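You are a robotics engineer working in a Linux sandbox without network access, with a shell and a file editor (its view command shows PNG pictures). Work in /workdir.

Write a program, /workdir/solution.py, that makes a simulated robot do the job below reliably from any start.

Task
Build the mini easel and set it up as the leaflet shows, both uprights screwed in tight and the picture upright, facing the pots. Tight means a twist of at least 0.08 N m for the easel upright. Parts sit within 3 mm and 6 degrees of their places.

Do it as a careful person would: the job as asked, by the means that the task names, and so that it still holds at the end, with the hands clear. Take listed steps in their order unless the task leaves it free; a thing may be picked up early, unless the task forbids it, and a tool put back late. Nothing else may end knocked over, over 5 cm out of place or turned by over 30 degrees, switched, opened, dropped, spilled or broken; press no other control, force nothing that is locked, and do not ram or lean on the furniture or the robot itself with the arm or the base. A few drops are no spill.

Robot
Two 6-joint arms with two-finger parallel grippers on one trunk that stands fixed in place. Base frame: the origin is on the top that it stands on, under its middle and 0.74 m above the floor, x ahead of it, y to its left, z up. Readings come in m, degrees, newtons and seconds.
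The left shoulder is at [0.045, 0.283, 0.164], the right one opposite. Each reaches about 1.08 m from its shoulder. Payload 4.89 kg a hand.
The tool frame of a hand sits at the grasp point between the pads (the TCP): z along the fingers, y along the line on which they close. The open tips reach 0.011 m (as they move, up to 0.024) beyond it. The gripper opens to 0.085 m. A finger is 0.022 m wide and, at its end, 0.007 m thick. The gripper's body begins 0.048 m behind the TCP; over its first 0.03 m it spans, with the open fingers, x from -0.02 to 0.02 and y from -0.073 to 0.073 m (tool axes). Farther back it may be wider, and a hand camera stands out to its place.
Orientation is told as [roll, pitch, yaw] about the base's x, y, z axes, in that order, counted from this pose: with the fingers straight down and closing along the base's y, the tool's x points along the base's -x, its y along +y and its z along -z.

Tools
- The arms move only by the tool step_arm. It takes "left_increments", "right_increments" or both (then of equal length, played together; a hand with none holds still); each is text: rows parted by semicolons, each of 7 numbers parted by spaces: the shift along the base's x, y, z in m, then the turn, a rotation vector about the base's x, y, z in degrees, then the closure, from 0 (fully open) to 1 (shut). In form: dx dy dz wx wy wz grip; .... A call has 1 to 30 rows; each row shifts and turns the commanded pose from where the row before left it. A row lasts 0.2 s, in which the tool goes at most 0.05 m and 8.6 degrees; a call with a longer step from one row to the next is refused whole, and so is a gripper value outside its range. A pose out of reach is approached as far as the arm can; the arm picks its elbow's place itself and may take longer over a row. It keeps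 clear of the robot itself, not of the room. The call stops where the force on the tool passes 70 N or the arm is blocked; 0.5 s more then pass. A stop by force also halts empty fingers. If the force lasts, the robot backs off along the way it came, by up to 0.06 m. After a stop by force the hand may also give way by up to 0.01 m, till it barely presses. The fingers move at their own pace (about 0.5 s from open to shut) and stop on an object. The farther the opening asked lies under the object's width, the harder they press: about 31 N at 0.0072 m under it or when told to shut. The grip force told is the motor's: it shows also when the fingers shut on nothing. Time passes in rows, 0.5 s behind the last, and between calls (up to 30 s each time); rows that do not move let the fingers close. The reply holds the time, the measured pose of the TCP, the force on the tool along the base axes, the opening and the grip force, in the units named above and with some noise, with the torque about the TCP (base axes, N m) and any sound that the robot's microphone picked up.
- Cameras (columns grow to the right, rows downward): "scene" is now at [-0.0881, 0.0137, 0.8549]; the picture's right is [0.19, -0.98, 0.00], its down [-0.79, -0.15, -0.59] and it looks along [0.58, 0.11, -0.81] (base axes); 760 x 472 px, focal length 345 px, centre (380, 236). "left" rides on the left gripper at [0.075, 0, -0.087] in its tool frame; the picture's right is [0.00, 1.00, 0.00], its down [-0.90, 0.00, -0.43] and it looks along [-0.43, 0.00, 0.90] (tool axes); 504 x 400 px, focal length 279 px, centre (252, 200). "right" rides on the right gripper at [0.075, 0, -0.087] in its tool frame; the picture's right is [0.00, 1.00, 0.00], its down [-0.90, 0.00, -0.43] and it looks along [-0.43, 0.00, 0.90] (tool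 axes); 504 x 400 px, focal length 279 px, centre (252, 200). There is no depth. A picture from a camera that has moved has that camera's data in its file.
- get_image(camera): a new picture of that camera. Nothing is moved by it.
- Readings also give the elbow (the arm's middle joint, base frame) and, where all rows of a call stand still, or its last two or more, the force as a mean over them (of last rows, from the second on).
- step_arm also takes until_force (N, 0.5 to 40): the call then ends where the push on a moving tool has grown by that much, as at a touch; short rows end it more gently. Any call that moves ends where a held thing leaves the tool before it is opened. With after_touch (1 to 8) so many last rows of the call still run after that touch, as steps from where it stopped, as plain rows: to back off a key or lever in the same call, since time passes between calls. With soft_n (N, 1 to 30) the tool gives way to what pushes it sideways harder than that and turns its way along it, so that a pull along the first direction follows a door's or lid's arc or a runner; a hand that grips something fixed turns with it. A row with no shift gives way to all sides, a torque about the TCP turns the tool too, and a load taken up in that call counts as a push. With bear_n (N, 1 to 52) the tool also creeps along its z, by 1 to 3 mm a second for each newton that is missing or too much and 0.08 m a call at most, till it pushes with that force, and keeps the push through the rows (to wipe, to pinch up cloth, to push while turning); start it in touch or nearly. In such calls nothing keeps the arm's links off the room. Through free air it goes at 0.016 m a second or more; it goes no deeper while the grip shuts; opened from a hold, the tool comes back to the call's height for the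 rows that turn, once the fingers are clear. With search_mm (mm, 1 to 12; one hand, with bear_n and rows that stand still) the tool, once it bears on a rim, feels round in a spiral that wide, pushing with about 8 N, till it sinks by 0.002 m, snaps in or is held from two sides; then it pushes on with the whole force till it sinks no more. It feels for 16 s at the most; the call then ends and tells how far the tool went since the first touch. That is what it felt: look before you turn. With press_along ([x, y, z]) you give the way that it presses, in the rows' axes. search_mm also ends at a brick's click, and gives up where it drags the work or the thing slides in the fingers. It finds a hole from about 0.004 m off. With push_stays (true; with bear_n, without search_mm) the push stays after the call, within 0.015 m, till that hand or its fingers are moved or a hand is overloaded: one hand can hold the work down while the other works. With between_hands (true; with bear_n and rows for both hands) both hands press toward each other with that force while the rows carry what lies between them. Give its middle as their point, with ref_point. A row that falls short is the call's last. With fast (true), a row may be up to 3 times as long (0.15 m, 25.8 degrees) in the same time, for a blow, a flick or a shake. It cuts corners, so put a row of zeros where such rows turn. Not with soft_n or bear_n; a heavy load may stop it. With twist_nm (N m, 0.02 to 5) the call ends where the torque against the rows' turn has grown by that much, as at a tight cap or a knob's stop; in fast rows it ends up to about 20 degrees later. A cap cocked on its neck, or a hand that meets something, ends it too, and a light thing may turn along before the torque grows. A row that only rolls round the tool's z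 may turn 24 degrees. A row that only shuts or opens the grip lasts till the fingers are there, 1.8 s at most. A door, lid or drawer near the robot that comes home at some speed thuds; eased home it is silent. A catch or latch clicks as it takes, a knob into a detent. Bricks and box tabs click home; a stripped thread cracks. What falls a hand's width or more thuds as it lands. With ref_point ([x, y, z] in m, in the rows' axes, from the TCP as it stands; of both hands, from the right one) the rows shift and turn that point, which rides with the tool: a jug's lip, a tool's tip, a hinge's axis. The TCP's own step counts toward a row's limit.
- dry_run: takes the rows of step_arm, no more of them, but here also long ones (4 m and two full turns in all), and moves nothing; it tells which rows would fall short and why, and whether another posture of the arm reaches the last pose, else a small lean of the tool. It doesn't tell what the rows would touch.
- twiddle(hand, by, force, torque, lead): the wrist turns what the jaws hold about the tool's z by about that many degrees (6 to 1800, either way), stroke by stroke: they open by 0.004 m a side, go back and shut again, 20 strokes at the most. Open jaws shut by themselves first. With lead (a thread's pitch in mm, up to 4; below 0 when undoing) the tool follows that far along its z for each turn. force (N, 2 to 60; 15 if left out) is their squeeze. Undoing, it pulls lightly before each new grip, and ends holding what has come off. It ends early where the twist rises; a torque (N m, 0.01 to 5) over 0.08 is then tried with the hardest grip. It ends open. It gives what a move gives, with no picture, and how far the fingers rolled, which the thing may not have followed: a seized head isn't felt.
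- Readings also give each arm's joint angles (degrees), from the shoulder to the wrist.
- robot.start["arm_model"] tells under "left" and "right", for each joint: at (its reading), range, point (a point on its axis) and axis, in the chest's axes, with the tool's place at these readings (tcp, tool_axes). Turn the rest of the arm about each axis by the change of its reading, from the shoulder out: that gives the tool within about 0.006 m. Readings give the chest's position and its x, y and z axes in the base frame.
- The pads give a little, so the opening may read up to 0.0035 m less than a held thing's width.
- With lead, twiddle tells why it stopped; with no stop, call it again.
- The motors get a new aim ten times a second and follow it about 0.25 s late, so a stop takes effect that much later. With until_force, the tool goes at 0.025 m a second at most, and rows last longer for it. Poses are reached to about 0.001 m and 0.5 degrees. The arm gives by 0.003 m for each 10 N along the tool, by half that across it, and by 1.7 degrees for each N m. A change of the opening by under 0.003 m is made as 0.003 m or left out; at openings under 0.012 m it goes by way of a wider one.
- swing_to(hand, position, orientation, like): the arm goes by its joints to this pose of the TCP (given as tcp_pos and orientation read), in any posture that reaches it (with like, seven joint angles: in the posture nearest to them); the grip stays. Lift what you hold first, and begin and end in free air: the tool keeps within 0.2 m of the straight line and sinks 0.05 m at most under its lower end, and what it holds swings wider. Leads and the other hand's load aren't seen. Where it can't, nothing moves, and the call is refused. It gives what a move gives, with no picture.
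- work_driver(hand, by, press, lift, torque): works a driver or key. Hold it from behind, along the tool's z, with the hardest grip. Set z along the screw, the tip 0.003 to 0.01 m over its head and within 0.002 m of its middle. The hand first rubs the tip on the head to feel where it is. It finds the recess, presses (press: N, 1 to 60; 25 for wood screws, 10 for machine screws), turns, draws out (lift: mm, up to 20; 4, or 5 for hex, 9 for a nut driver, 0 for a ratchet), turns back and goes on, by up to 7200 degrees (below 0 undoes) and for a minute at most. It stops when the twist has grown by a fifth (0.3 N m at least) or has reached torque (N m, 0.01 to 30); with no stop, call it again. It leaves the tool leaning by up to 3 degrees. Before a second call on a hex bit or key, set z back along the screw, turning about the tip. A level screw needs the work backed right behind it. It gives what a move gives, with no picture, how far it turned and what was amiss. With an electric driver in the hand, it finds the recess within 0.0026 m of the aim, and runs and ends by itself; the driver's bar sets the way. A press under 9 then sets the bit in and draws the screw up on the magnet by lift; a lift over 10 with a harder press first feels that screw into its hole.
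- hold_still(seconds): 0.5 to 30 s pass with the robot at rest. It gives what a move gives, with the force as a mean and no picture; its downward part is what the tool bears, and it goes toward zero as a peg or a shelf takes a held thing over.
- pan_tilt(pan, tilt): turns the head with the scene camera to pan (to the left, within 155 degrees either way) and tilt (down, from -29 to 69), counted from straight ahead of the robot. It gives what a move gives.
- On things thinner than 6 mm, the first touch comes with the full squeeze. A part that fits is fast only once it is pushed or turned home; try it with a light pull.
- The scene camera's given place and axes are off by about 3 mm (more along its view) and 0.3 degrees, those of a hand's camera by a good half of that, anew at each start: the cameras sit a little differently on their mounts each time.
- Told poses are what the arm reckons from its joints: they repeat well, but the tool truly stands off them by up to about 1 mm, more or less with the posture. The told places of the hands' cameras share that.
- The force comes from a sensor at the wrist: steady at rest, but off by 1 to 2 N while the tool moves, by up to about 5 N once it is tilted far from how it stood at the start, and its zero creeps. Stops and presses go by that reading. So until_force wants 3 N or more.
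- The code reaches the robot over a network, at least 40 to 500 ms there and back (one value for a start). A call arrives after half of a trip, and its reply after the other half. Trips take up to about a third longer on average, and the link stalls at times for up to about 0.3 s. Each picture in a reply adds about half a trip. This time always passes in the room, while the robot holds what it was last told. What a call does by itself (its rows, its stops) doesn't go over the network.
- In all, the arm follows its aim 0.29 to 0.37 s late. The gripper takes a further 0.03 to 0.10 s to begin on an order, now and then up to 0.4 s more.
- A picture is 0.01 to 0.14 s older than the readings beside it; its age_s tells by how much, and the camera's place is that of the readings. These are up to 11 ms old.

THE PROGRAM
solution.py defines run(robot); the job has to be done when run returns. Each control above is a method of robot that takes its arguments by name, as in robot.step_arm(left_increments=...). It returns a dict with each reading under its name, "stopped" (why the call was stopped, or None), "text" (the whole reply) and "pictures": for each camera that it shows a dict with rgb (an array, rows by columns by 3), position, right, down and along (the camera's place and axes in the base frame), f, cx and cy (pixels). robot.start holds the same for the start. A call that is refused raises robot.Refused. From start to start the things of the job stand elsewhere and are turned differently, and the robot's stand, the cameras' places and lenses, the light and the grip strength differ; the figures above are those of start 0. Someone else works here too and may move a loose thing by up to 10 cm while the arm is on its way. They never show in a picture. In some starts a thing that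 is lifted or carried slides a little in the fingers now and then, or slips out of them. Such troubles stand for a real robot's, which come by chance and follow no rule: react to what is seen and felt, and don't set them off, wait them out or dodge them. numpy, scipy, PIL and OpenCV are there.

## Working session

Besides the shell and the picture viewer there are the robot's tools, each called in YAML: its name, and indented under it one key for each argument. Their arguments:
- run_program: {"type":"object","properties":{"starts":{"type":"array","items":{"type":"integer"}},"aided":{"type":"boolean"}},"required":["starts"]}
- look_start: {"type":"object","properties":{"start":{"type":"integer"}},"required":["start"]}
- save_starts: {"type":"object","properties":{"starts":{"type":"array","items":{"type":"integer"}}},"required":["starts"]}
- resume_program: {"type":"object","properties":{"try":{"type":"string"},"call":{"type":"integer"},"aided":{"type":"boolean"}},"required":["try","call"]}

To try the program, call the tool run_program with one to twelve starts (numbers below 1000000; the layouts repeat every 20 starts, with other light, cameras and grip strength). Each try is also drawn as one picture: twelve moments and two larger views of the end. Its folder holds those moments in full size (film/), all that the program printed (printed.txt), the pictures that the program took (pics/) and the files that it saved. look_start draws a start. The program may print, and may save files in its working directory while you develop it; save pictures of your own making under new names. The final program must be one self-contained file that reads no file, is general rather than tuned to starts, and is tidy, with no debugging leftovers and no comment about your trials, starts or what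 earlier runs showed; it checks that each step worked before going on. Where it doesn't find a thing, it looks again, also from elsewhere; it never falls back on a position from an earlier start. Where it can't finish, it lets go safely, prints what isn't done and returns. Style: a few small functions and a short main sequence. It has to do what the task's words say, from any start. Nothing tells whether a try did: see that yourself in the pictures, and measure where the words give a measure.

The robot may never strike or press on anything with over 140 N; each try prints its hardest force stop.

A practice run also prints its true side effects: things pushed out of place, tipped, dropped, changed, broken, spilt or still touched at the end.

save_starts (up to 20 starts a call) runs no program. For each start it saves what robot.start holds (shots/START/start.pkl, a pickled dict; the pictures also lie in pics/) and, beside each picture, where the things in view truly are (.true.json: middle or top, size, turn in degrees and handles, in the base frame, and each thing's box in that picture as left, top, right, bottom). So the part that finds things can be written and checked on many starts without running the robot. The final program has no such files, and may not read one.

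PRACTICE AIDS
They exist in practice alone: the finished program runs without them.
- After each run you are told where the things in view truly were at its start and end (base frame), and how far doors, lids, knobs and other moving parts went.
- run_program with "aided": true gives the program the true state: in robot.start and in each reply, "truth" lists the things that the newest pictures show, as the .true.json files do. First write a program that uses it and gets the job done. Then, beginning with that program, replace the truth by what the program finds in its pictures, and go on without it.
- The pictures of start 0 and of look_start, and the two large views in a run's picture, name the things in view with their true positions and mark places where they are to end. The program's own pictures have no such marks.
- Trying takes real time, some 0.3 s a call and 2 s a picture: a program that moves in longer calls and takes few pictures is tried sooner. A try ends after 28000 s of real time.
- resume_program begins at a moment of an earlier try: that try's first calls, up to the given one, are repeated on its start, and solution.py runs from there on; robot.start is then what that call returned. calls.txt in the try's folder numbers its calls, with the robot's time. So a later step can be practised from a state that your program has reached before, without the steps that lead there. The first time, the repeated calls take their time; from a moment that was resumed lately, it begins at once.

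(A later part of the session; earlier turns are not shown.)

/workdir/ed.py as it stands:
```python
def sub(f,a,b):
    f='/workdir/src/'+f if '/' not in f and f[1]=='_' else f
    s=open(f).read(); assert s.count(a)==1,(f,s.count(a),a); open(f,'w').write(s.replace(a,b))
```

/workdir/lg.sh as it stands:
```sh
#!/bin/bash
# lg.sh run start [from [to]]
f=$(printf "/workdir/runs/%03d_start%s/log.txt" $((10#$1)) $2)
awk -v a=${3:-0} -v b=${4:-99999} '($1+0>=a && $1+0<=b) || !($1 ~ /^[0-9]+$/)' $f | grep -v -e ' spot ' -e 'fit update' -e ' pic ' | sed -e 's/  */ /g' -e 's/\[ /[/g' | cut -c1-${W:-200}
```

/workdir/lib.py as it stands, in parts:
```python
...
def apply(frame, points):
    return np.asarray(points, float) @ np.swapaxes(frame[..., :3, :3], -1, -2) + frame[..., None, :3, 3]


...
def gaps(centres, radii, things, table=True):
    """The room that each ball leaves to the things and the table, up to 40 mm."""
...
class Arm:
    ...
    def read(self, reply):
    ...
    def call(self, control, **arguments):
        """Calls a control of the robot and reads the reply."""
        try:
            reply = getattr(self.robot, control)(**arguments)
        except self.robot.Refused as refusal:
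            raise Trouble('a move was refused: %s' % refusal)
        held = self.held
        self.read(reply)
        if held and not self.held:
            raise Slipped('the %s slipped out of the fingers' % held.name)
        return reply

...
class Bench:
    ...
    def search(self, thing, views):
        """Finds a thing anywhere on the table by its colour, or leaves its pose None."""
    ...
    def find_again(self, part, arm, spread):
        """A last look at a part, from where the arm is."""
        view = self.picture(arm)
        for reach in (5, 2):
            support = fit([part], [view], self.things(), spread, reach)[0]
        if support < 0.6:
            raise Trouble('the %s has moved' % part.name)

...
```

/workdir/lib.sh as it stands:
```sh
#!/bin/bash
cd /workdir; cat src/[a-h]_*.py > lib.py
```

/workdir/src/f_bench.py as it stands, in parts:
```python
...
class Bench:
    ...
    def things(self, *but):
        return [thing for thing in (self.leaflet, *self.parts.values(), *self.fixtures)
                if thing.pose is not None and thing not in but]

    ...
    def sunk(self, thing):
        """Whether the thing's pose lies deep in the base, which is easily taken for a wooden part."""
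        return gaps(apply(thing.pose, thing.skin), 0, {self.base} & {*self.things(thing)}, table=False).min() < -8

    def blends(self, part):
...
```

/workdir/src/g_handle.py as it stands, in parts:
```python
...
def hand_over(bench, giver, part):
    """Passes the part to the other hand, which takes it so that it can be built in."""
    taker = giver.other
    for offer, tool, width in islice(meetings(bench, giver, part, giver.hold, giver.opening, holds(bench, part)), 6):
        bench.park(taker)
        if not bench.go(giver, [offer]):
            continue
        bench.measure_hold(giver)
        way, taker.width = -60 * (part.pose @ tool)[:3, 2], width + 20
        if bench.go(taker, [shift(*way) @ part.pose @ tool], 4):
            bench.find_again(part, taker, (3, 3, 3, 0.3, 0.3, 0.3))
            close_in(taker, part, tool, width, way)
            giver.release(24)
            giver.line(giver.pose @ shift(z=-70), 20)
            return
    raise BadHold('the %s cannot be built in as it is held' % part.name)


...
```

```bash
cd /workdir && grep -h -E "TROUBLE|DROPP" runs/031_start315/log.txt | cut -c1-90 | awk '{ $2=""; print }' | sed 's/TROUBLE//; s/out of the fingers//' | tr '\n' ';'; echo; n=$(grep "clamp slipped" runs/031_start315/log.txt | awk '{print $1}'); W=200 ./lg.sh 031 315 $((n-9)) $((n+1)) | grep -v -E "refine|spot" | sed 's/_dropping<//' | cut -c1-190
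```

```text
193  DROPPING ledge (511.6 64.2 279.8) y-86.4 l0.5;195   the ledge slipped ;222   the ledge is not where it was;248   the ledge is not where it was;276   the ledge is not where it was;423   the clamp slipped ;469  DROPPING crest (430.7 64.7 284.5) y-85.9 l0.4;471   the crest slipped ;493   no grasp of the crest has room;586   no grasp of the crest has room;679   no grasp of the crest has room;800  DROPPING beaker (407.5 63.2 143.8) y-36.6 l0.2;802   the beaker slipped ;
415 1367.1 step l <genexpr> 22 [573.1 119.4 177.4] [-0.1 40.2 -60.2] F [-1. -0.1 -0.1] op 31.4 
417 1397.6 step l <genexpr><fetch 24 [495.4 252.3 114.8] [0. -0.1 0.8] F [-0.7 0.9 0.1] op 69.3 
418 1397.6 fit find_again clamp ['418_left'] 1.00 1.48 (495.1 263.5 20.8) y0.8 l0.0 moved [-0.5 0.1 -0.1 -0. 0. 0.1] err [-1.8 1. -0.2] 
418 1397.6 fit find_again clamp ['418_left'] 0.99 1.47 (495.1 263.5 20.7) y0.8 l0.0 moved [0. 0. -0.1 -0. 0. 0. ] err [-1.7 1. -0.3] 
419 1399.3 step l line<close_in<fetch 3 [495.6 252.1 93. ] [0. -0.2 0.8] F [-0.5 -0.8 0. ] op 69.3 
420 1402.7 step l close_in<fetch 9 {'until_force': 7} [495.2 252.1 44.2] [0. 0.4 0.8] F [-0.5 0.2 -0.1] op 69.3 
421 1404.5 step l fingers<take<close_in<fe 1 [495.1 252.1 44.6] [0. 0.3 0.8] F [0.2 0.3 -0.1] op 50.8 
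422 1406.6 step l line<fetch 7 [495.3 252.1 114.2] [0. 0.3 0.8] F [0. 0.2 -1.3] op 50.8 
423 1409.2 step l <genexpr> 14 [484.9 241.6 296.1] [0.1 0. -3.9] F [-0.8 0.3 -0.4] op 0.0 heard: thud | STOP stopped in row 9 (left hand): the held thing left the tool; 
423 1409.2 TROUBLE the clamp slipped out of the fingers
424 1411.2 step l <genexpr><park 6 [541.7 330.7 378.6] [-0.3 12. -0.2] F [-1. -0.2 -0.9] op 0.0 
```

```bash
cd /workdir && W=200 ./lg.sh 031 315 424 462 | grep -v -E "refine|spot|measure_easel|<genexpr> " | sed 's/_dropping<//' | cut -c1-170; grep -i -h "side eff\|dropped" runs/031_start315/*.txt | head -3 | cut -c1-200; ls runs/031_start315
```

```text
424 1411.2 step l <genexpr><park 6 [541.7 330.7 378.6] [-0.3 12. -0.2] F [-1. -0.2 -0.9] op 0.0 
434 1454.2 step l <genexpr><fetch 16 [495. 252. 113.7] [0.1 0.1 1.4] F [0.3 0. 0.1] op 69.6 
435 1454.2 fit find_again clamp ['435_left'] 0.99 1.47 (494.8 263.7 20.8) y1.0 l0.0 moved [-0.3 0.1 -0.1 -0. 0. -0. ] err [-1. 1.2 -0.2] 
435 1454.2 fit find_again clamp ['435_left'] 0.99 1.47 (494.9 263.7 20.7) y1.0 l0.0 moved [0. 0. -0.1 -0. 0. -0. ] err [-0.9 1.2 -0.3] 
436 1455.9 step l line<close_in<fetch 3 [495.2 252.2 94.1] [0.1 0.1 0.9] F [0.3 0.4 0.2] op 69.6 
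437 1459.3 step l close_in<fetch 9 {'until_force': 7} [495.3 252. 43.3] [0.1 0.1 0.9] F [-0.3 0.1 0. ] op 69.6 
438 1461.1 step l fingers<take<close_in<fe 1 [495.1 252.7 43.7] [0. 0.1 0.9] F [-0.1 0.5 -0.1] op 50.8 
439 1463.3 step l line<fetch 7 [494.6 252.6 113.7] [0. 0.1 0.9] F [-0.3 0.4 -1.2] op 50.8 
441 1468.3 fit measure_hold clamp ['441_left'] 0.99 1.48 (329.5 64.8 306.8) y-85.7 l0.3 moved [0.3 -0.4 -0.4 -0.3 -0. -0. ] err [0.1 2. -1.2] 
441 1468.3 fit measure_hold clamp ['441_left'] 0.99 1.48 (329.5 64.8 306.8) y-85.7 l0.3 moved [0. -0. -0. -0. 0. 0.] err [0.1 2. -1.2] 
443 1471.0 fit measure_hold clamp ['443_left'] 0.99 1.47 (498.7 64.7 283.3) y-86.1 l0.2 moved [-0. 0.4 -0. 0.1 0. 0. ] err [-0.8 1.9 -0.6] 
444 1474.3 step l line<settle<build_in 9 {'until_force': 8} [487.4 64. 288.5] [-0.2 0.2 -86.2] F [-0.7 -0.1 -0.4] op 50.8 
445 1475.8 step l line<settle<build_in 4 [487.6 64.2 286.2] [0.3 0.7 -86.2] F [-0.4 -0.7 -0.5] op 50.8 
446 1478.2 step l line<lower<build_in 8 {'until_force': 8} [486.5 62.6 270.2] [0.2 0.2 -86.2] F [-0.1 0. -1.1] op 50.8 
447 1480.3 step l line<lower<build_in 4 {'until_force': 8} [487.2 64.9 233.5] [-0.2 0.8 -86.2] F [-0.5 0.3 -0.3] op 50.8 
448 1482.7 step l line<lower<build_in 8 {'until_force': 8} [487.5 63.5 224.5] [0.2 0.1 -86.2] F [-1.4 4.3 5.7] op 50.8 
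449 1484.3 step l fingers<build_in 1 [487.5 63.7 224.4] [0.2 0.1 -86.2] F [-0.3 -0.1 0.4] op 64.7 
450 1486.5 step l line<build_in 7 [487.4 63. 317.9] [-0.1 0.6 -86.2] F [-0.4 -0.1 -0.1] op 64.7 
454 1491.4 fit confirm clamp ['452_left', '454_left'] 0.92 1.37 (498.8 64.6 202.7) y-86.0 l0.3 moved [0.2 -0.9 0.2 0.1 -0.2 0.1] err [-0.7 1.8 0.6] 
454 1491.4 fit confirm clamp ['452_left', '454_left'] 0.92 1.36 (498.9 64.5 202.7) y-86.0 l0.5 moved [0. -0.2 0. 0.2 -0.2 0. ] err [-0.6 1.7 0.6] 
461 1524.2 step l <genexpr><fetch 11 [494.3 335.3 120.6] [0.1 0. 0.6] F [-0.2 -0.1 0.5] op 45.9 
462 1524.2 fit find_again crest ['462_left'] 0.93 1.27 (494.2 335.2 20.4) y0.8 l0.0 moved [-0.3 0.1 -0. 0. -0. 0. ] err [-1.8 1.2 -0.6] 
462 1524.2 fit find_again crest ['462_left'] 0.93 1.26 (494.1 335.2 20.4) y0.8 l0.0 moved [-0. 0. -0. 0. -0. 0.] err [-1.9 1.2 -0.6] 
calls.txt
events.pkl
film
film.png
log.txt
pics
printed.txt
solution.py
```

```bash
cd /workdir && python3 - <<'E'
import glob,re
for r in sorted(glob.glob('runs/02[0-9]_*')+glob.glob('runs/03*')):
    try: L=open(r+'/log.txt').read().split('\n')
    except: continue
    out=[]
    for i,l in enumerate(L):
        if 'slipped out' in l and not any('DROPPING' in x for x in L[i-4:i]):
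            p=L[i-1]; m=re.search(r'row (\d+)',p)
            out.append('%s@%s(%s)'%(l.split()[4][:4],l.split()[0],p.split()[4].replace('_dropping<','').replace('<genexpr>','go')[:12]))
    if out: print(r[5:8],r.split('start')[1],int(r.split('start')[1])%20,*out)
E
n=$(grep "ledge slipped" runs/031_start319/log.txt | awk '{print $1}' | tr '\n' ' '); echo $n; grep -h -E "TROUBLE|DROPP" runs/031_start319/log.txt | cut -c1-70 | awk '{ $2=""; print }' | sed 's/TROUBLE//; s/out of the fingers//' | tr '\n' ';'
```

```text
020 21 1 ledg@169(aim<build_in) ledg@184(aim<build_in) beak@294(aim<build_in) beak@309(aim<build_in)
020 22 2 ledg@181(aim<build_in) cres@323(aim<build_in)
020 23 3 ledg@170(aim<build_in)
020 25 5 ledg@179(line<fetch<b)
020 27 7 tub@343(aim<build_in)
020 28 8 cres@239(aim<build_in)
021 21 1 ledg@189(aims<build_i) cres@293(aims<build_i)
021 23 3 tub@303(line<fetch<b)
021 27 7 tub@304(aims<build_i) tub@324(aims<build_i) tub@340(line<fetch<b)
023 41 1 clam@268(line<fetch<b)
023 43 3 clam@245(go<aims)
023 51 11 coll@151(line<fetch<b)
027 52 12 canv@271(line<fetch)
027 53 13 cres@300(line<fetch)
027 56 16 coll@195(line<fetch)
028 201 1 coll@135(go<aims)
028 203 3 coll@140(go<aims) tub@429(line<fetch<b)
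028 204 4 cres@261(line<fetch<b)
028 206 6 coll@142(line<fetch<b) cres@300(line<fetch<b) cres@320(go<aims) cres@340(go<aims) tub@416(line<fetch<b)
028 208 8 cres@270(line<fetch<b) tub@341(go<aims)
028 210 10 beak@317(go<aims)
028 211 11 ledg@182(line<fetch<b)
029 213 13 clam@236(go<aims)
029 221 1 clam@575(go<aims)
029 222 2 ledg@210(line<fetch<b)
030 306 6 clam@264(line<fetch) tub@580(go)
030 313 13 coll@151(line<fetch) canv@348(line<fetch) tub@529(line<fetch)
031 315 15 clam@423(go)
031 316 16 coll@184(line<fetch) ledg@257(go) tub@536(go)
031 317 17 cres@305(go) cres@346(line<fetch) beak@413(go<park)
031 319 19 ledg@192(go) cres@332(line<fetch)
192 224
167  DROPPING collar 2 (453.7 137.9 276.6) y88.6 l0.3;169   the collar 2 slipped ;192   the ledge slipped ;222  DROPPING ledge (376.3 4.1 298.7) y88.7 l0.2;224   the ledge slipped ;332   the crest slipped ;349  DROPPING crest (624.2 82.7 298.5) y-91.1 l0.4;351   the crest slipped ;396  DROPPING beaker (596.8 140.0 121.9) y-174.4 l17.9;398   the beaker slipped ;
```

```bash
cd /workdir && grep -E "refine beaker|spot beaker" runs/031_start307/log.txt | awk '$1==363 || $1==385' | cut -c1-150 | awk 'NR<=3 || NR%4==0' | head -12; grep -E "refine tub" runs/031_start309/log.txt | awk '$1==684 || $1==690' | cut -c1-150 | awk 'NR<=3 || NR%3==0' | head -12; python3 ov.py 031.307:385:beaker 031.309:690:tub -z
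```

```text
363 1106.7   spot beaker 0.58 (535.0 72.5 5.0) y0.0 l0.0
363 1106.7   refine beaker ['361_left', '362_right', '363_scene'] 0.44 0.68 (536.6 73.4 5.0) y-0.2 l0.0 mark 0.00 err [  2.6   5.4 -10.5]
363 1106.7   spot beaker 0.55 (555.5 46.7 27.0) y130.9 l90.0
363 1106.7   refine beaker ['361_left', '362_right', '363_scene'] 0.83 1.96 (552.0 41.0 22.3) y128.5 l76.7 mark 1.00 err [  1.8  -5.8 -14.4]
363 1106.7   refine beaker ['361_left', '362_right', '363_scene'] 0.37 0.45 (536.1 72.5 26.9) y1.0 l11.6 mark 0.00 err [ 2.3 10.1 10.9]
363 1106.7   refine beaker ['361_left', '362_right', '363_scene'] 0.52 1.37 (536.9 79.0 79.9) y-0.2 l180.0 mark 1.00 err [ 2.9 11.   9.4]
385 1147.7   spot beaker 0.63 (530.0 77.5 26.0) y0.0 l0.0
385 1147.7   refine beaker ['381_left', '383_left', '385_left'] 0.96 2.35 (549.4 46.9 36.5) y144.5 l75.8 mark 1.00 err [-0.4  0.4  0.2]
385 1147.7   refine beaker ['381_left', '383_left', '385_left'] 0.81 1.94 (550.0 46.9 36.6) y105.8 l78.9 mark 1.00 err [-0.7  0.1 -1.1]
385 1147.7   refine beaker ['381_left', '383_left', '385_left'] 0.32 0.48 (528.5 76.1 25.2) y-0.7 l0.0 mark 0.00 err [-5.5  8.1  9.7]
385 1147.7   refine beaker ['381_left', '383_left', '385_left'] 0.49 1.26 (538.2 75.5 76.3) y0.1 l163.9 mark 1.00 err [-3.4  6.3  6.9]
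684 2318.1   refine tub ['682_left', '683_right', '684_scene'] 0.35 0.86 (452.9 -87.3 5.1) y0.1 l0.0 mark 0.50 err [  0.9   2.7 -14.6]
684 2318.1   refine tub ['682_left', '683_right', '684_scene'] 0.85 1.61 (442.6 -107.8 28.5) y66.8 l90.0 mark 0.50 err [ -2.7   4.4 -14.5]
684 2318.1   refine tub ['682_left', '683_right', '684_scene'] 0.48 0.99 (449.8 -91.8 48.2) y-0.2 l178.5 mark 0.50 err [ -2.1  -1.2 -18. ]
684 2318.1   refine tub ['682_left', '683_right', '684_scene'] 0.40 0.93 (450.6 -94.7 71.1) y0.2 l180.0 mark 0.50 err [-1.4 -4.7  4.8]
690 2336.1   refine tub ['686_right', '688_right', '690_right'] 0.26 0.72 (453.8 -84.6 6.2) y0.2 l0.0 mark 0.50 err [  1.8   5.4 -13.6]
690 2336.1   refine tub ['686_right', '688_right', '690_right'] 0.98 1.74 (443.7 -111.9 36.5) y67.7 l73.6 mark 0.50 err [-0.1 -1.1  0.1]
690 2336.1   refine tub ['686_right', '688_right', '690_right'] 0.30 0.79 (450.0 -96.6 24.7) y-0.3 l0.0 mark 0.50 err [-2.  -6.6  5. ]
690 2336.1   refine tub ['686_right', '688_right', '690_right'] 0.98 1.75 (443.7 -111.9 36.5) y66.4 l73.5 mark 0.50 err [-0.1 -1.1  0.1]
```

View /workdir/view/a.png

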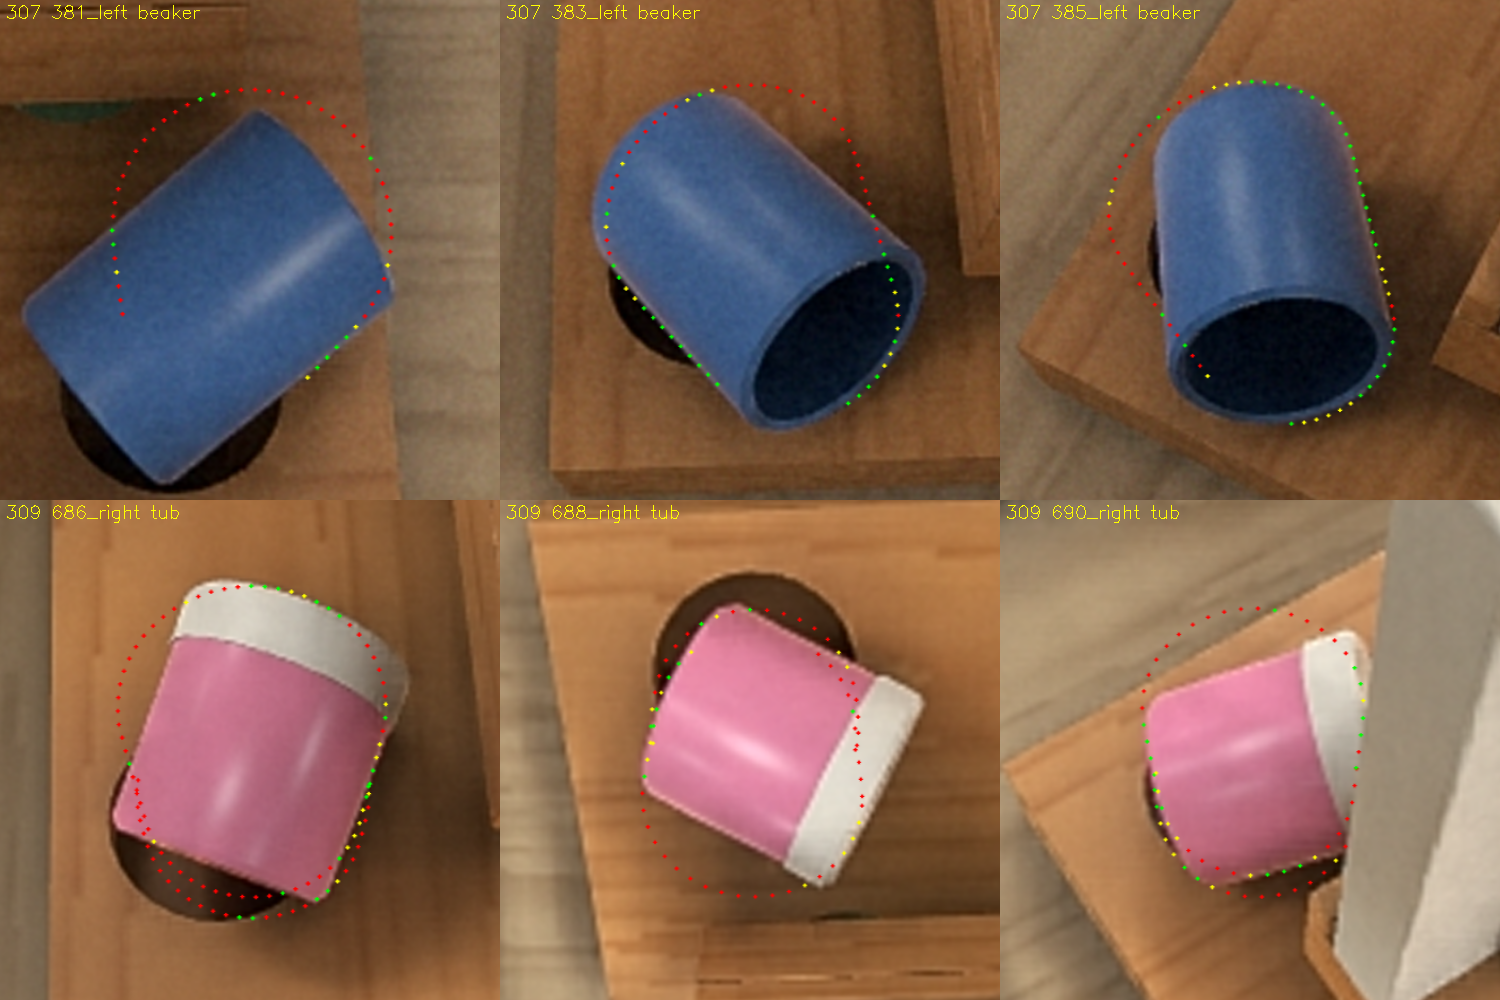

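```bash
cd /workdir && python3 - <<'E'
from ed import sub
sub('f_bench.py',"""        \"\"\"Whether the thing's pose lies deep in the base, which is easily taken for a wooden part.\"\"\"
        return gaps(apply(thing.pose, thing.skin), 0, {self.base} & {*self.things(thing)}, table=False).min() < -8
""","""        \"\"\"Whether a wooden part's pose lies deep in the base, whose own edges are easily taken for the part's.\"\"\"
        depth = -gaps(apply(thing.pose, thing.skin), 0, {self.base} & {*self.things(thing)}, table=False).min()
        return 'wood' in thing.colours and depth > 8
""")
E
./lib.sh; W=200 ./lg.sh 031 314 100 265 | grep -E "TROUBLE|find_again|close_in|dislodge" | sed 's/_dropping<//' | cut -c1-170 | awk '!/find_again/ || NR%2==0'; grep "refine collar 1" runs/031_start314/log.txt | awk '$1==221 || $1==220 ||$1==230' | head -3 | cut -c1-150; python3 ov.py 031.314:223 031.314:232 031.314:241 -z
```

```text
116 382.4 fit find_again upright 2 ['116_left'] 0.98 1.31 (537.1 -35.5 8.3) y90.4 l86.7 moved [-0. -0.1 0. 0. -0. -0. ] err [-0.4 -0.4 -0.4] 
117 384.0 step l line<close_in<fetch 3 [549.6 163. 87.5] [-0.1 3.2 -93.3] F [0.8 -0.3 0.8] op 34.3 
118 387.4 step l close_in<fetch 9 {'until_force': 7} [549.3 162.8 43.2] [0.1 3.3 -93.3] F [-1. -0.8 1.7] op 34.3 STOP stopped in row 9 (left hand): the force on the tool 
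119 388.4 step l fingers<close_in<fetch 1 [549.5 162.8 43.4] [-0.4 3.3 -93.3] F [-0.2 -1.4 1.5] op 34.3 
120 390.5 step l line<close_in<fetch 7 [549.8 163.6 107.8] [-0.1 3.8 -93.7] F [0.7 -1. 0.2] op 34.3 
120 390.5 TROUBLE the fingers missed the upright 2
133 421.7 fit find_again upright 2 ['133_left'] 0.98 1.31 (537.3 -35.5 8.2) y116.2 l86.4 moved [-0.7 -0.1 -0. 0. -0. -0. ] err [-0.3 -0.4 -0.1] 
134 423.3 step l line<close_in<fetch 3 [549.5 162.1 88.3] [-2. 3.5 -93.7] F [-0.6 -0.9 1.1] op 34.3 
135 426.8 step l close_in<fetch 9 {'until_force': 7} [550.6 162.8 43.9] [-1.6 3.5 -93.6] F [-1. -0.9 2.2] op 34.3 STOP stopped in row 9 (left hand): the force on the tool
136 427.7 step l fingers<close_in<fetch 1 [550.6 162.8 44. ] [-1.6 3.4 -93.7] F [-1.3 -1.2 2.1] op 34.3 
137 429.9 step l line<close_in<fetch 7 [550.2 162.9 108.8] [-2.5 4. -93.2] F [0. -2. -0.6] op 34.3 
137 429.9 TROUBLE the fingers missed the upright 2
150 494.8 fit find_again upright 2 ['150_left'] 0.97 1.30 (537.3 -35.2 8.5) y66.4 l86.4 moved [0. -0. 0. 0. -0. 0.] err [-0.3 -0.1 0.2] 
151 496.4 step l line<close_in<fetch 3 [549.2 162.5 88.3] [1.4 3.6 -93.6] F [0.2 -0.4 1.1] op 26.2 
152 499.8 step l close_in<fetch 9 {'until_force': 7} [548.1 163.3 39.7] [1.4 3.9 -93.2] F [-0.4 -1.5 0.3] op 26.2 
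153 501.0 step l fingers<take<close_in<fe 1 [548.1 163.4 39.7] [1.4 3.9 -93.2] F [-0.2 -1.4 0.4] op 15.7 
154 503.1 TROUBLE the upright 2 cannot be built in as it is held
171 543.5 fit find_again upright 2 ['171_left'] 0.99 1.32 (607.7 379.9 8.0) y-179.8 l90.0 moved [-0. -0. 0. 0. 0. -0.] err [0.2 -0.4 0. ] 
172 545.0 step l line<close_in<fetch 3 [498. 380.1 75.7] [-0.4 -0.1 0.1] F [-0.4 -0.7 0.7] op 34.3 
173 548.5 step l close_in<fetch 9 {'until_force': 7} [497.9 379.1 26.1] [0.1 -0.2 0.1] F [0. -0.1 0.5] op 34.3 
174 549.6 step l fingers<take<close_in<fe 1 [497.8 379.1 26.1] [0.2 0.1 0.1] F [-0.2 -0.7 0.9] op 15.7 
179 559.8 fit find_again upright 2 ['179_right'] 0.92 1.26 (580.9 148.3 281.8) y-89.9 l47.4 moved [-0.1 -0.1 0.3 0. 0. 0. ] err [0.6 -0.9 -0.5] 
180 561.4 step r line<close_in<hand_over 3 [580.6 -40.4 454.7] [46.8 -11.3 10.2] F [-0.9 -3. -1.2] op 36.4 
181 564.5 step r close_in<hand_over 9 {'until_force': 7} [580.3 -9.1 426.5] [46.3 -11.1 10.3] F [-1.5 -3.1 -1.1] op 36.4 
182 565.7 step r fingers<take<close_in<ha 1 [580.3 -9.2 426.6] [46.3 -11.1 10.3] F [-1.1 -3.5 -0.7] op 16.1 
215 728.2 fit find_again collar 1 ['215_right'] 0.99 1.47 (528.4 -510.7 -0.1) y-0.4 l0.0 moved [0. -0. -0. -0. -0. -0.1] err [-1.6 0.3 -0.1] 
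216 729.8 step r line<close_in<fetch 3 [529.4 -510.9 76.4] [0.4 0.3 -30.4] F [-0.4 0.4 1.2] op 62.3 
217 733.2 step r close_in<fetch 9 {'until_force': 7} [528. -510.5 28. ] [-0.1 0.1 -30.4] F [-1. 0.2 0.6] op 62.3 
218 735.0 step r fingers<take<close_in<fe 1 [528. -510.5 28. ] [-0.1 0.2 -30.7] F [-1. 0.3 0.8] op 43.0 
223 746.8 fit find_again collar 1 ['223_left'] 0.41 0.74 (580.5 -55.9 352.3) y0.2 l57.4 moved [0.3 -0.2 -0. -0. 0. 0. ] err [-0.2 1. -2.2] 
223 746.8 TROUBLE the collar 1 has moved
232 764.3 fit find_again collar 1 ['232_left'] 0.53 0.87 (581.0 -55.6 352.9) y-0.2 l57.8 moved [-0. -0. -0. -0. 0. 0.] err [0.2 1.3 -1.7] 
232 764.3 TROUBLE the collar 1 has moved
241 781.8 fit find_again collar 1 ['241_left'] 0.53 0.87 (580.9 -55.9 352.2) y0.1 l57.8 moved [0.1 -0.1 -0.1 -0. 0. 0. ] err [0.2 1. -2.4] 
241 781.8 TROUBLE the collar 1 has moved
260 842.9 fit find_again collar 1 ['260_left'] 0.86 1.34 (570.0 -175.9 -0.0) y-43.3 l0.0 moved [0. 0. -0. -0. 0. 0.4] err [-0. 0.1 -0. ] 
261 844.4 step l line<close_in<fetch 3 [562.8 -184.1 80.4] [0. 54.9 -133.5] F [-0.4 0. -0.5] op 54.2 
262 847.6 step l close_in<fetch 10 {'until_force': 7} [562.8 -184.2 39.3] [-0.1 54.9 -133.6] F [1.2 -0.2 0.3] op 53.9 STOP stopped in row 9 (left hand): the force on the 
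263 848.7 step l fingers<close_in<fetch 1 [562.3 -184.5 40.2] [0.6 55.2 -133.1] F [2.1 -0.9 2.7] op 61.9 
264 850.9 step l line<close_in<fetch 7 [560.6 -182.8 100.2] [-0.2 54.9 -133.8] F [-1. -0.9 0.1] op 61.9 
264 850.9 TROUBLE the fingers missed the collar 1
```

View /workdir/view/a.png

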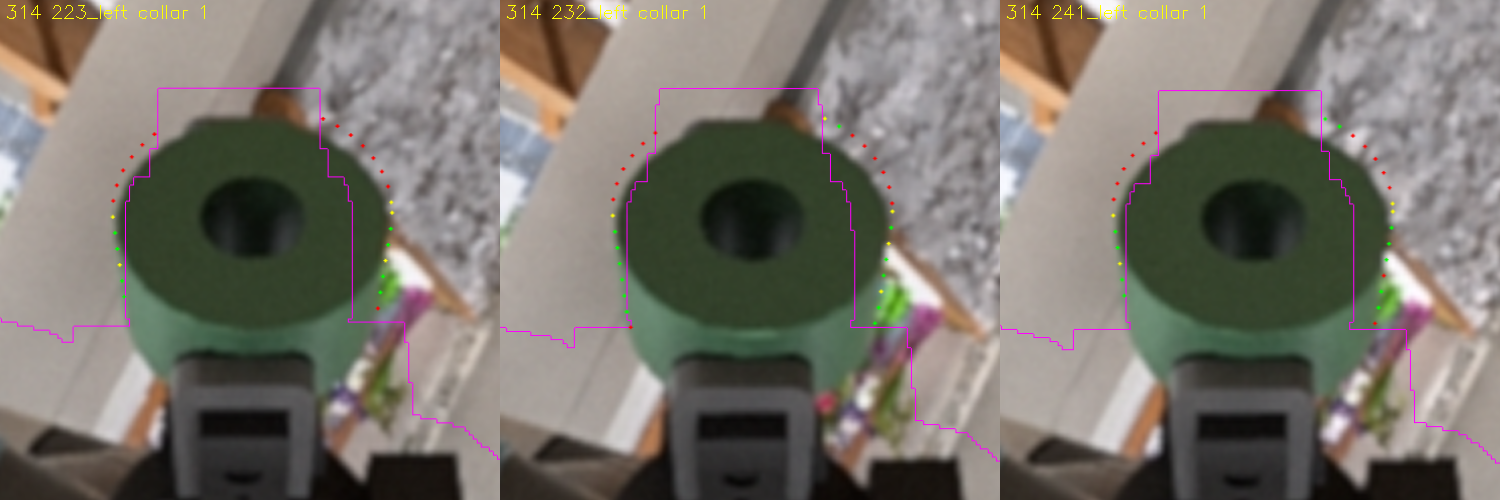

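```bash
cd /workdir && python3 - <<'E'
from ed import sub
sub('g_handle.py',"""            bench.find_again(part, taker, (3, 3, 3, 0.3, 0.3, 0.3))
""","""            with suppress(Trouble):     # the giver's fingers may hide most of a small part
                bench.find_again(part, taker, (3, 3, 3, 0.3, 0.3, 0.3))
""")
E
./lib.sh; for s in 309 315; do for n in $(grep "ledge is not where\|missed the ledge" runs/031_start$s/log.txt | awk '{print $1}'); do grep "refine ledge" runs/031_start$s/log.txt | awk -v n=$n '$1<=n && $1>=n-9' | sed "s/\[.*'\]//" | sort -k6,6 -r | head -1 | cut -c1-130; done;  grep "find_again ledge" runs/031_start$s/log.txt | tail -1 | cut -c1-150; done; python3 ov.py 031.309:257:ledge 031.315:222:ledge
```

```text
250  789.2   refine ledge  0.62 1.22 (733.2 -50.9 19.6) y88.7 l90.4 mark 0.50 err [ 191.6  -33.5 -235.6]
272  860.8   refine ledge  0.64 1.21 (723.1 -50.2 48.8) y88.7 l110.5 mark 0.50 err [ 179.5  -32.6 -212.2]
298  965.1   refine ledge  0.73 1.40 (729.3 -50.4 21.0) y89.7 l90.0 mark 0.50 err [ 187.8  -33.3 -234. ]
320 1029.5   refine ledge  0.62 1.24 (704.3 -51.3 21.9) y-92.0 l85.5 mark 0.50 err [ 193.1  -34.5 -231.9]
413 1486.8   refine ledge  0.85 1.46 (457.9 -16.6 38.4) y92.7 l90.0 mark 0.50 err [-176.6   -2.4   36.4]
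431 1549.5   refine ledge  0.79 1.37 (422.3 -29.4 60.1) y92.7 l90.0 mark 0.50 err [-181.2  -13.7   40.1]
461 1675.8   fit find_again ledge ['461_left'] 1.00 1.48 (515.3 -56.0 318.0) y-57.5 l74.6 moved [-0.1  0.2  0.1  0.  -0.  -0. ] err [-0.8  0.6  1.3] 
214  713.0   refine ledge  0.68 1.37 (744.5 117.8 32.0) y94.6 l105.9 mark 0.50 err [ 227.2   53.3 -227.6]
241  798.5   refine ledge  0.66 1.35 (744.7 116.8 31.6) y89.4 l105.7 mark 0.50 err [ 227.4   54.4 -227.9]
267  876.5   refine ledge  0.68 1.36 (744.7 116.2 31.7) y94.0 l105.6 mark 0.50 err [ 227.4   52.  -227.8]
347 1189.2   fit find_again ledge ['347_right'] 0.98 1.46 (458.3 16.1 26.4) y-69.0 l0.0 moved [ 0.  0. -0. -0. -0. -0.] err [ 0.9  0.9 -0.1] 
```

View /workdir/view/a.png

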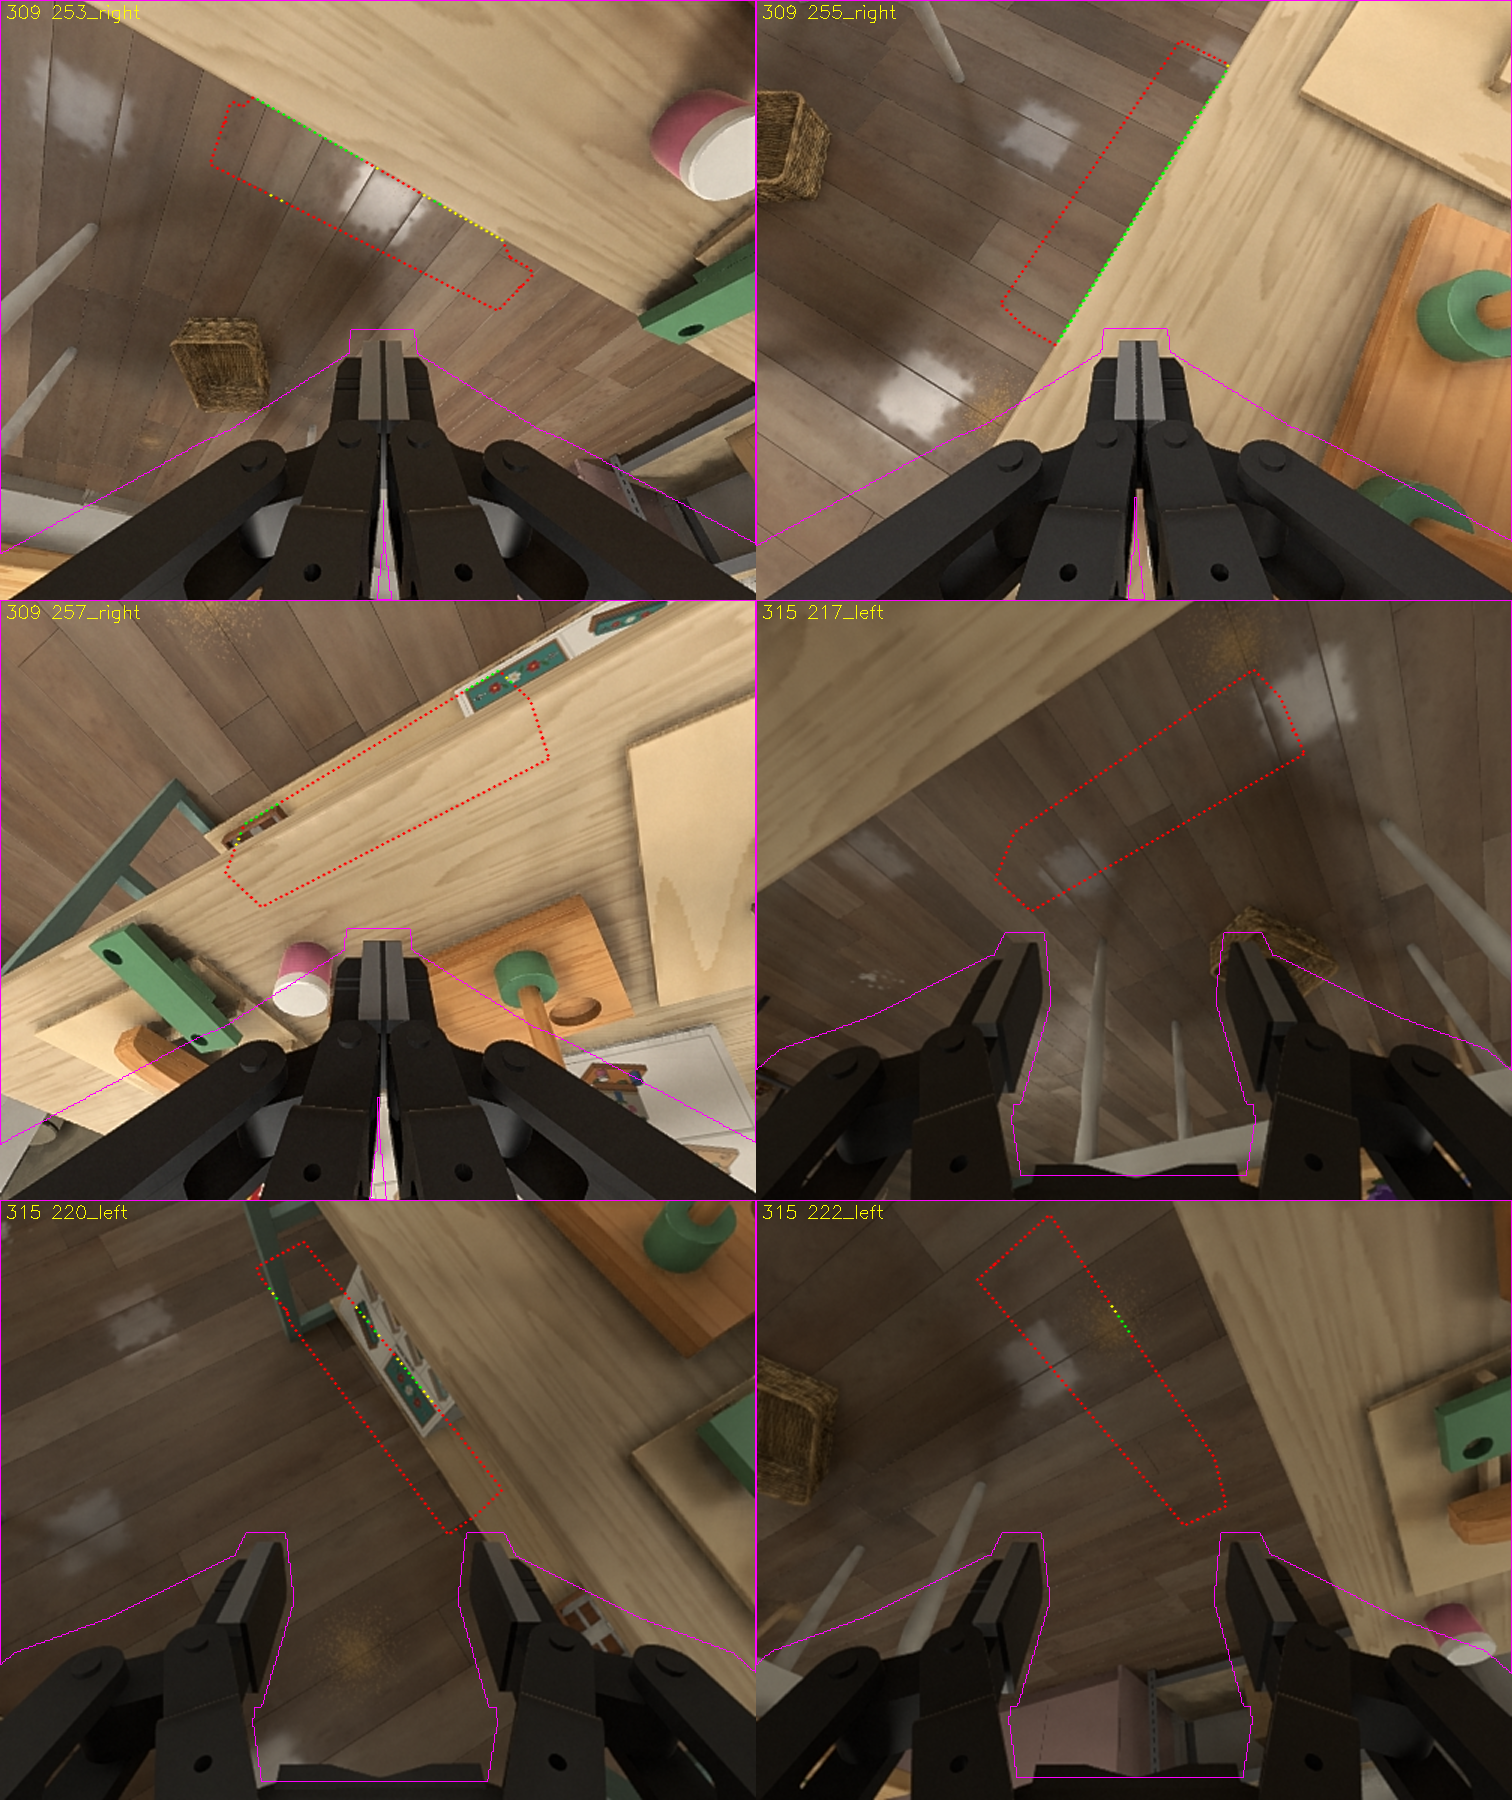

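```bash
cd /workdir; ls; wc -l src/*.py; cat mk.sh; cat mk2.sh
```

```text
__pycache__
all_truth.txt
b51.sh
base0.py
base1.py
diag.py
dv.py
dv2.py
dvdraw.py
ed.py
kin.py
lay.py
lg.sh
lib.py
lib.sh
lk.py
log.txt
m.sh
mk.sh
mk2.sh
mock.py
mock0.py
mont.py
old
ov.py
pics
pp.py
runs
shape.py
shots
slides.py
solution.py
src
st.py
start0
supp.py
t1.py
t10.py
t11.py
t2.py
t20.py
t21.py
t22.py
t23.py
t3.py
t30.py
t31.py
t32.py
t33.py
t4.py
t40.py
t41.py
t42.py
t43.py
t44.py
t45.py
t46.py
t47.py
t48.py
t49.py
t5.py
t50.py
t51.py
t52.py
t53.py
t54.py
t55.py
t56.py
t57.py
t58.py
t6.py
t7.py
t8.py
t9.py
tm.py
view
  200 src/a_geo.py
  109 src/b_parts.py
   95 src/c_robot.py
  203 src/d_arm.py
  269 src/e_see.py
  243 src/f_bench.py
  329 src/g_handle.py
   65 src/h_main.py
   69 src/x_debug.py
   22 src/y_drop.py
    6 src/y_room.py
 1610 total
#!/bin/bash
cd /workdir; ./lib.sh; if [ "$1" = final ]; then cp lib.py solution.py; else cat lib.py src/x_debug.py $1 > solution.py; fi; python -m py_compile solution.py
#!/bin/bash
# mock on the given layouts (default all), two at a time
cd /workdir; ./lib.sh; L=${@:-$(seq 0 19)}; rm -f view/m_*.txt
echo $L | tr ' ' '\n' | OMP_NUM_THREADS=1 OPENBLAS_NUM_THREADS=1 xargs -P2 -I{} sh -c 'python3 mock.py $MOCK {} > view/m_{}.txt 2>&1'
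for n in $L; do uniq -c view/m_$n.txt | sed 's/^ *1 //' | cut -c1-220; done
```

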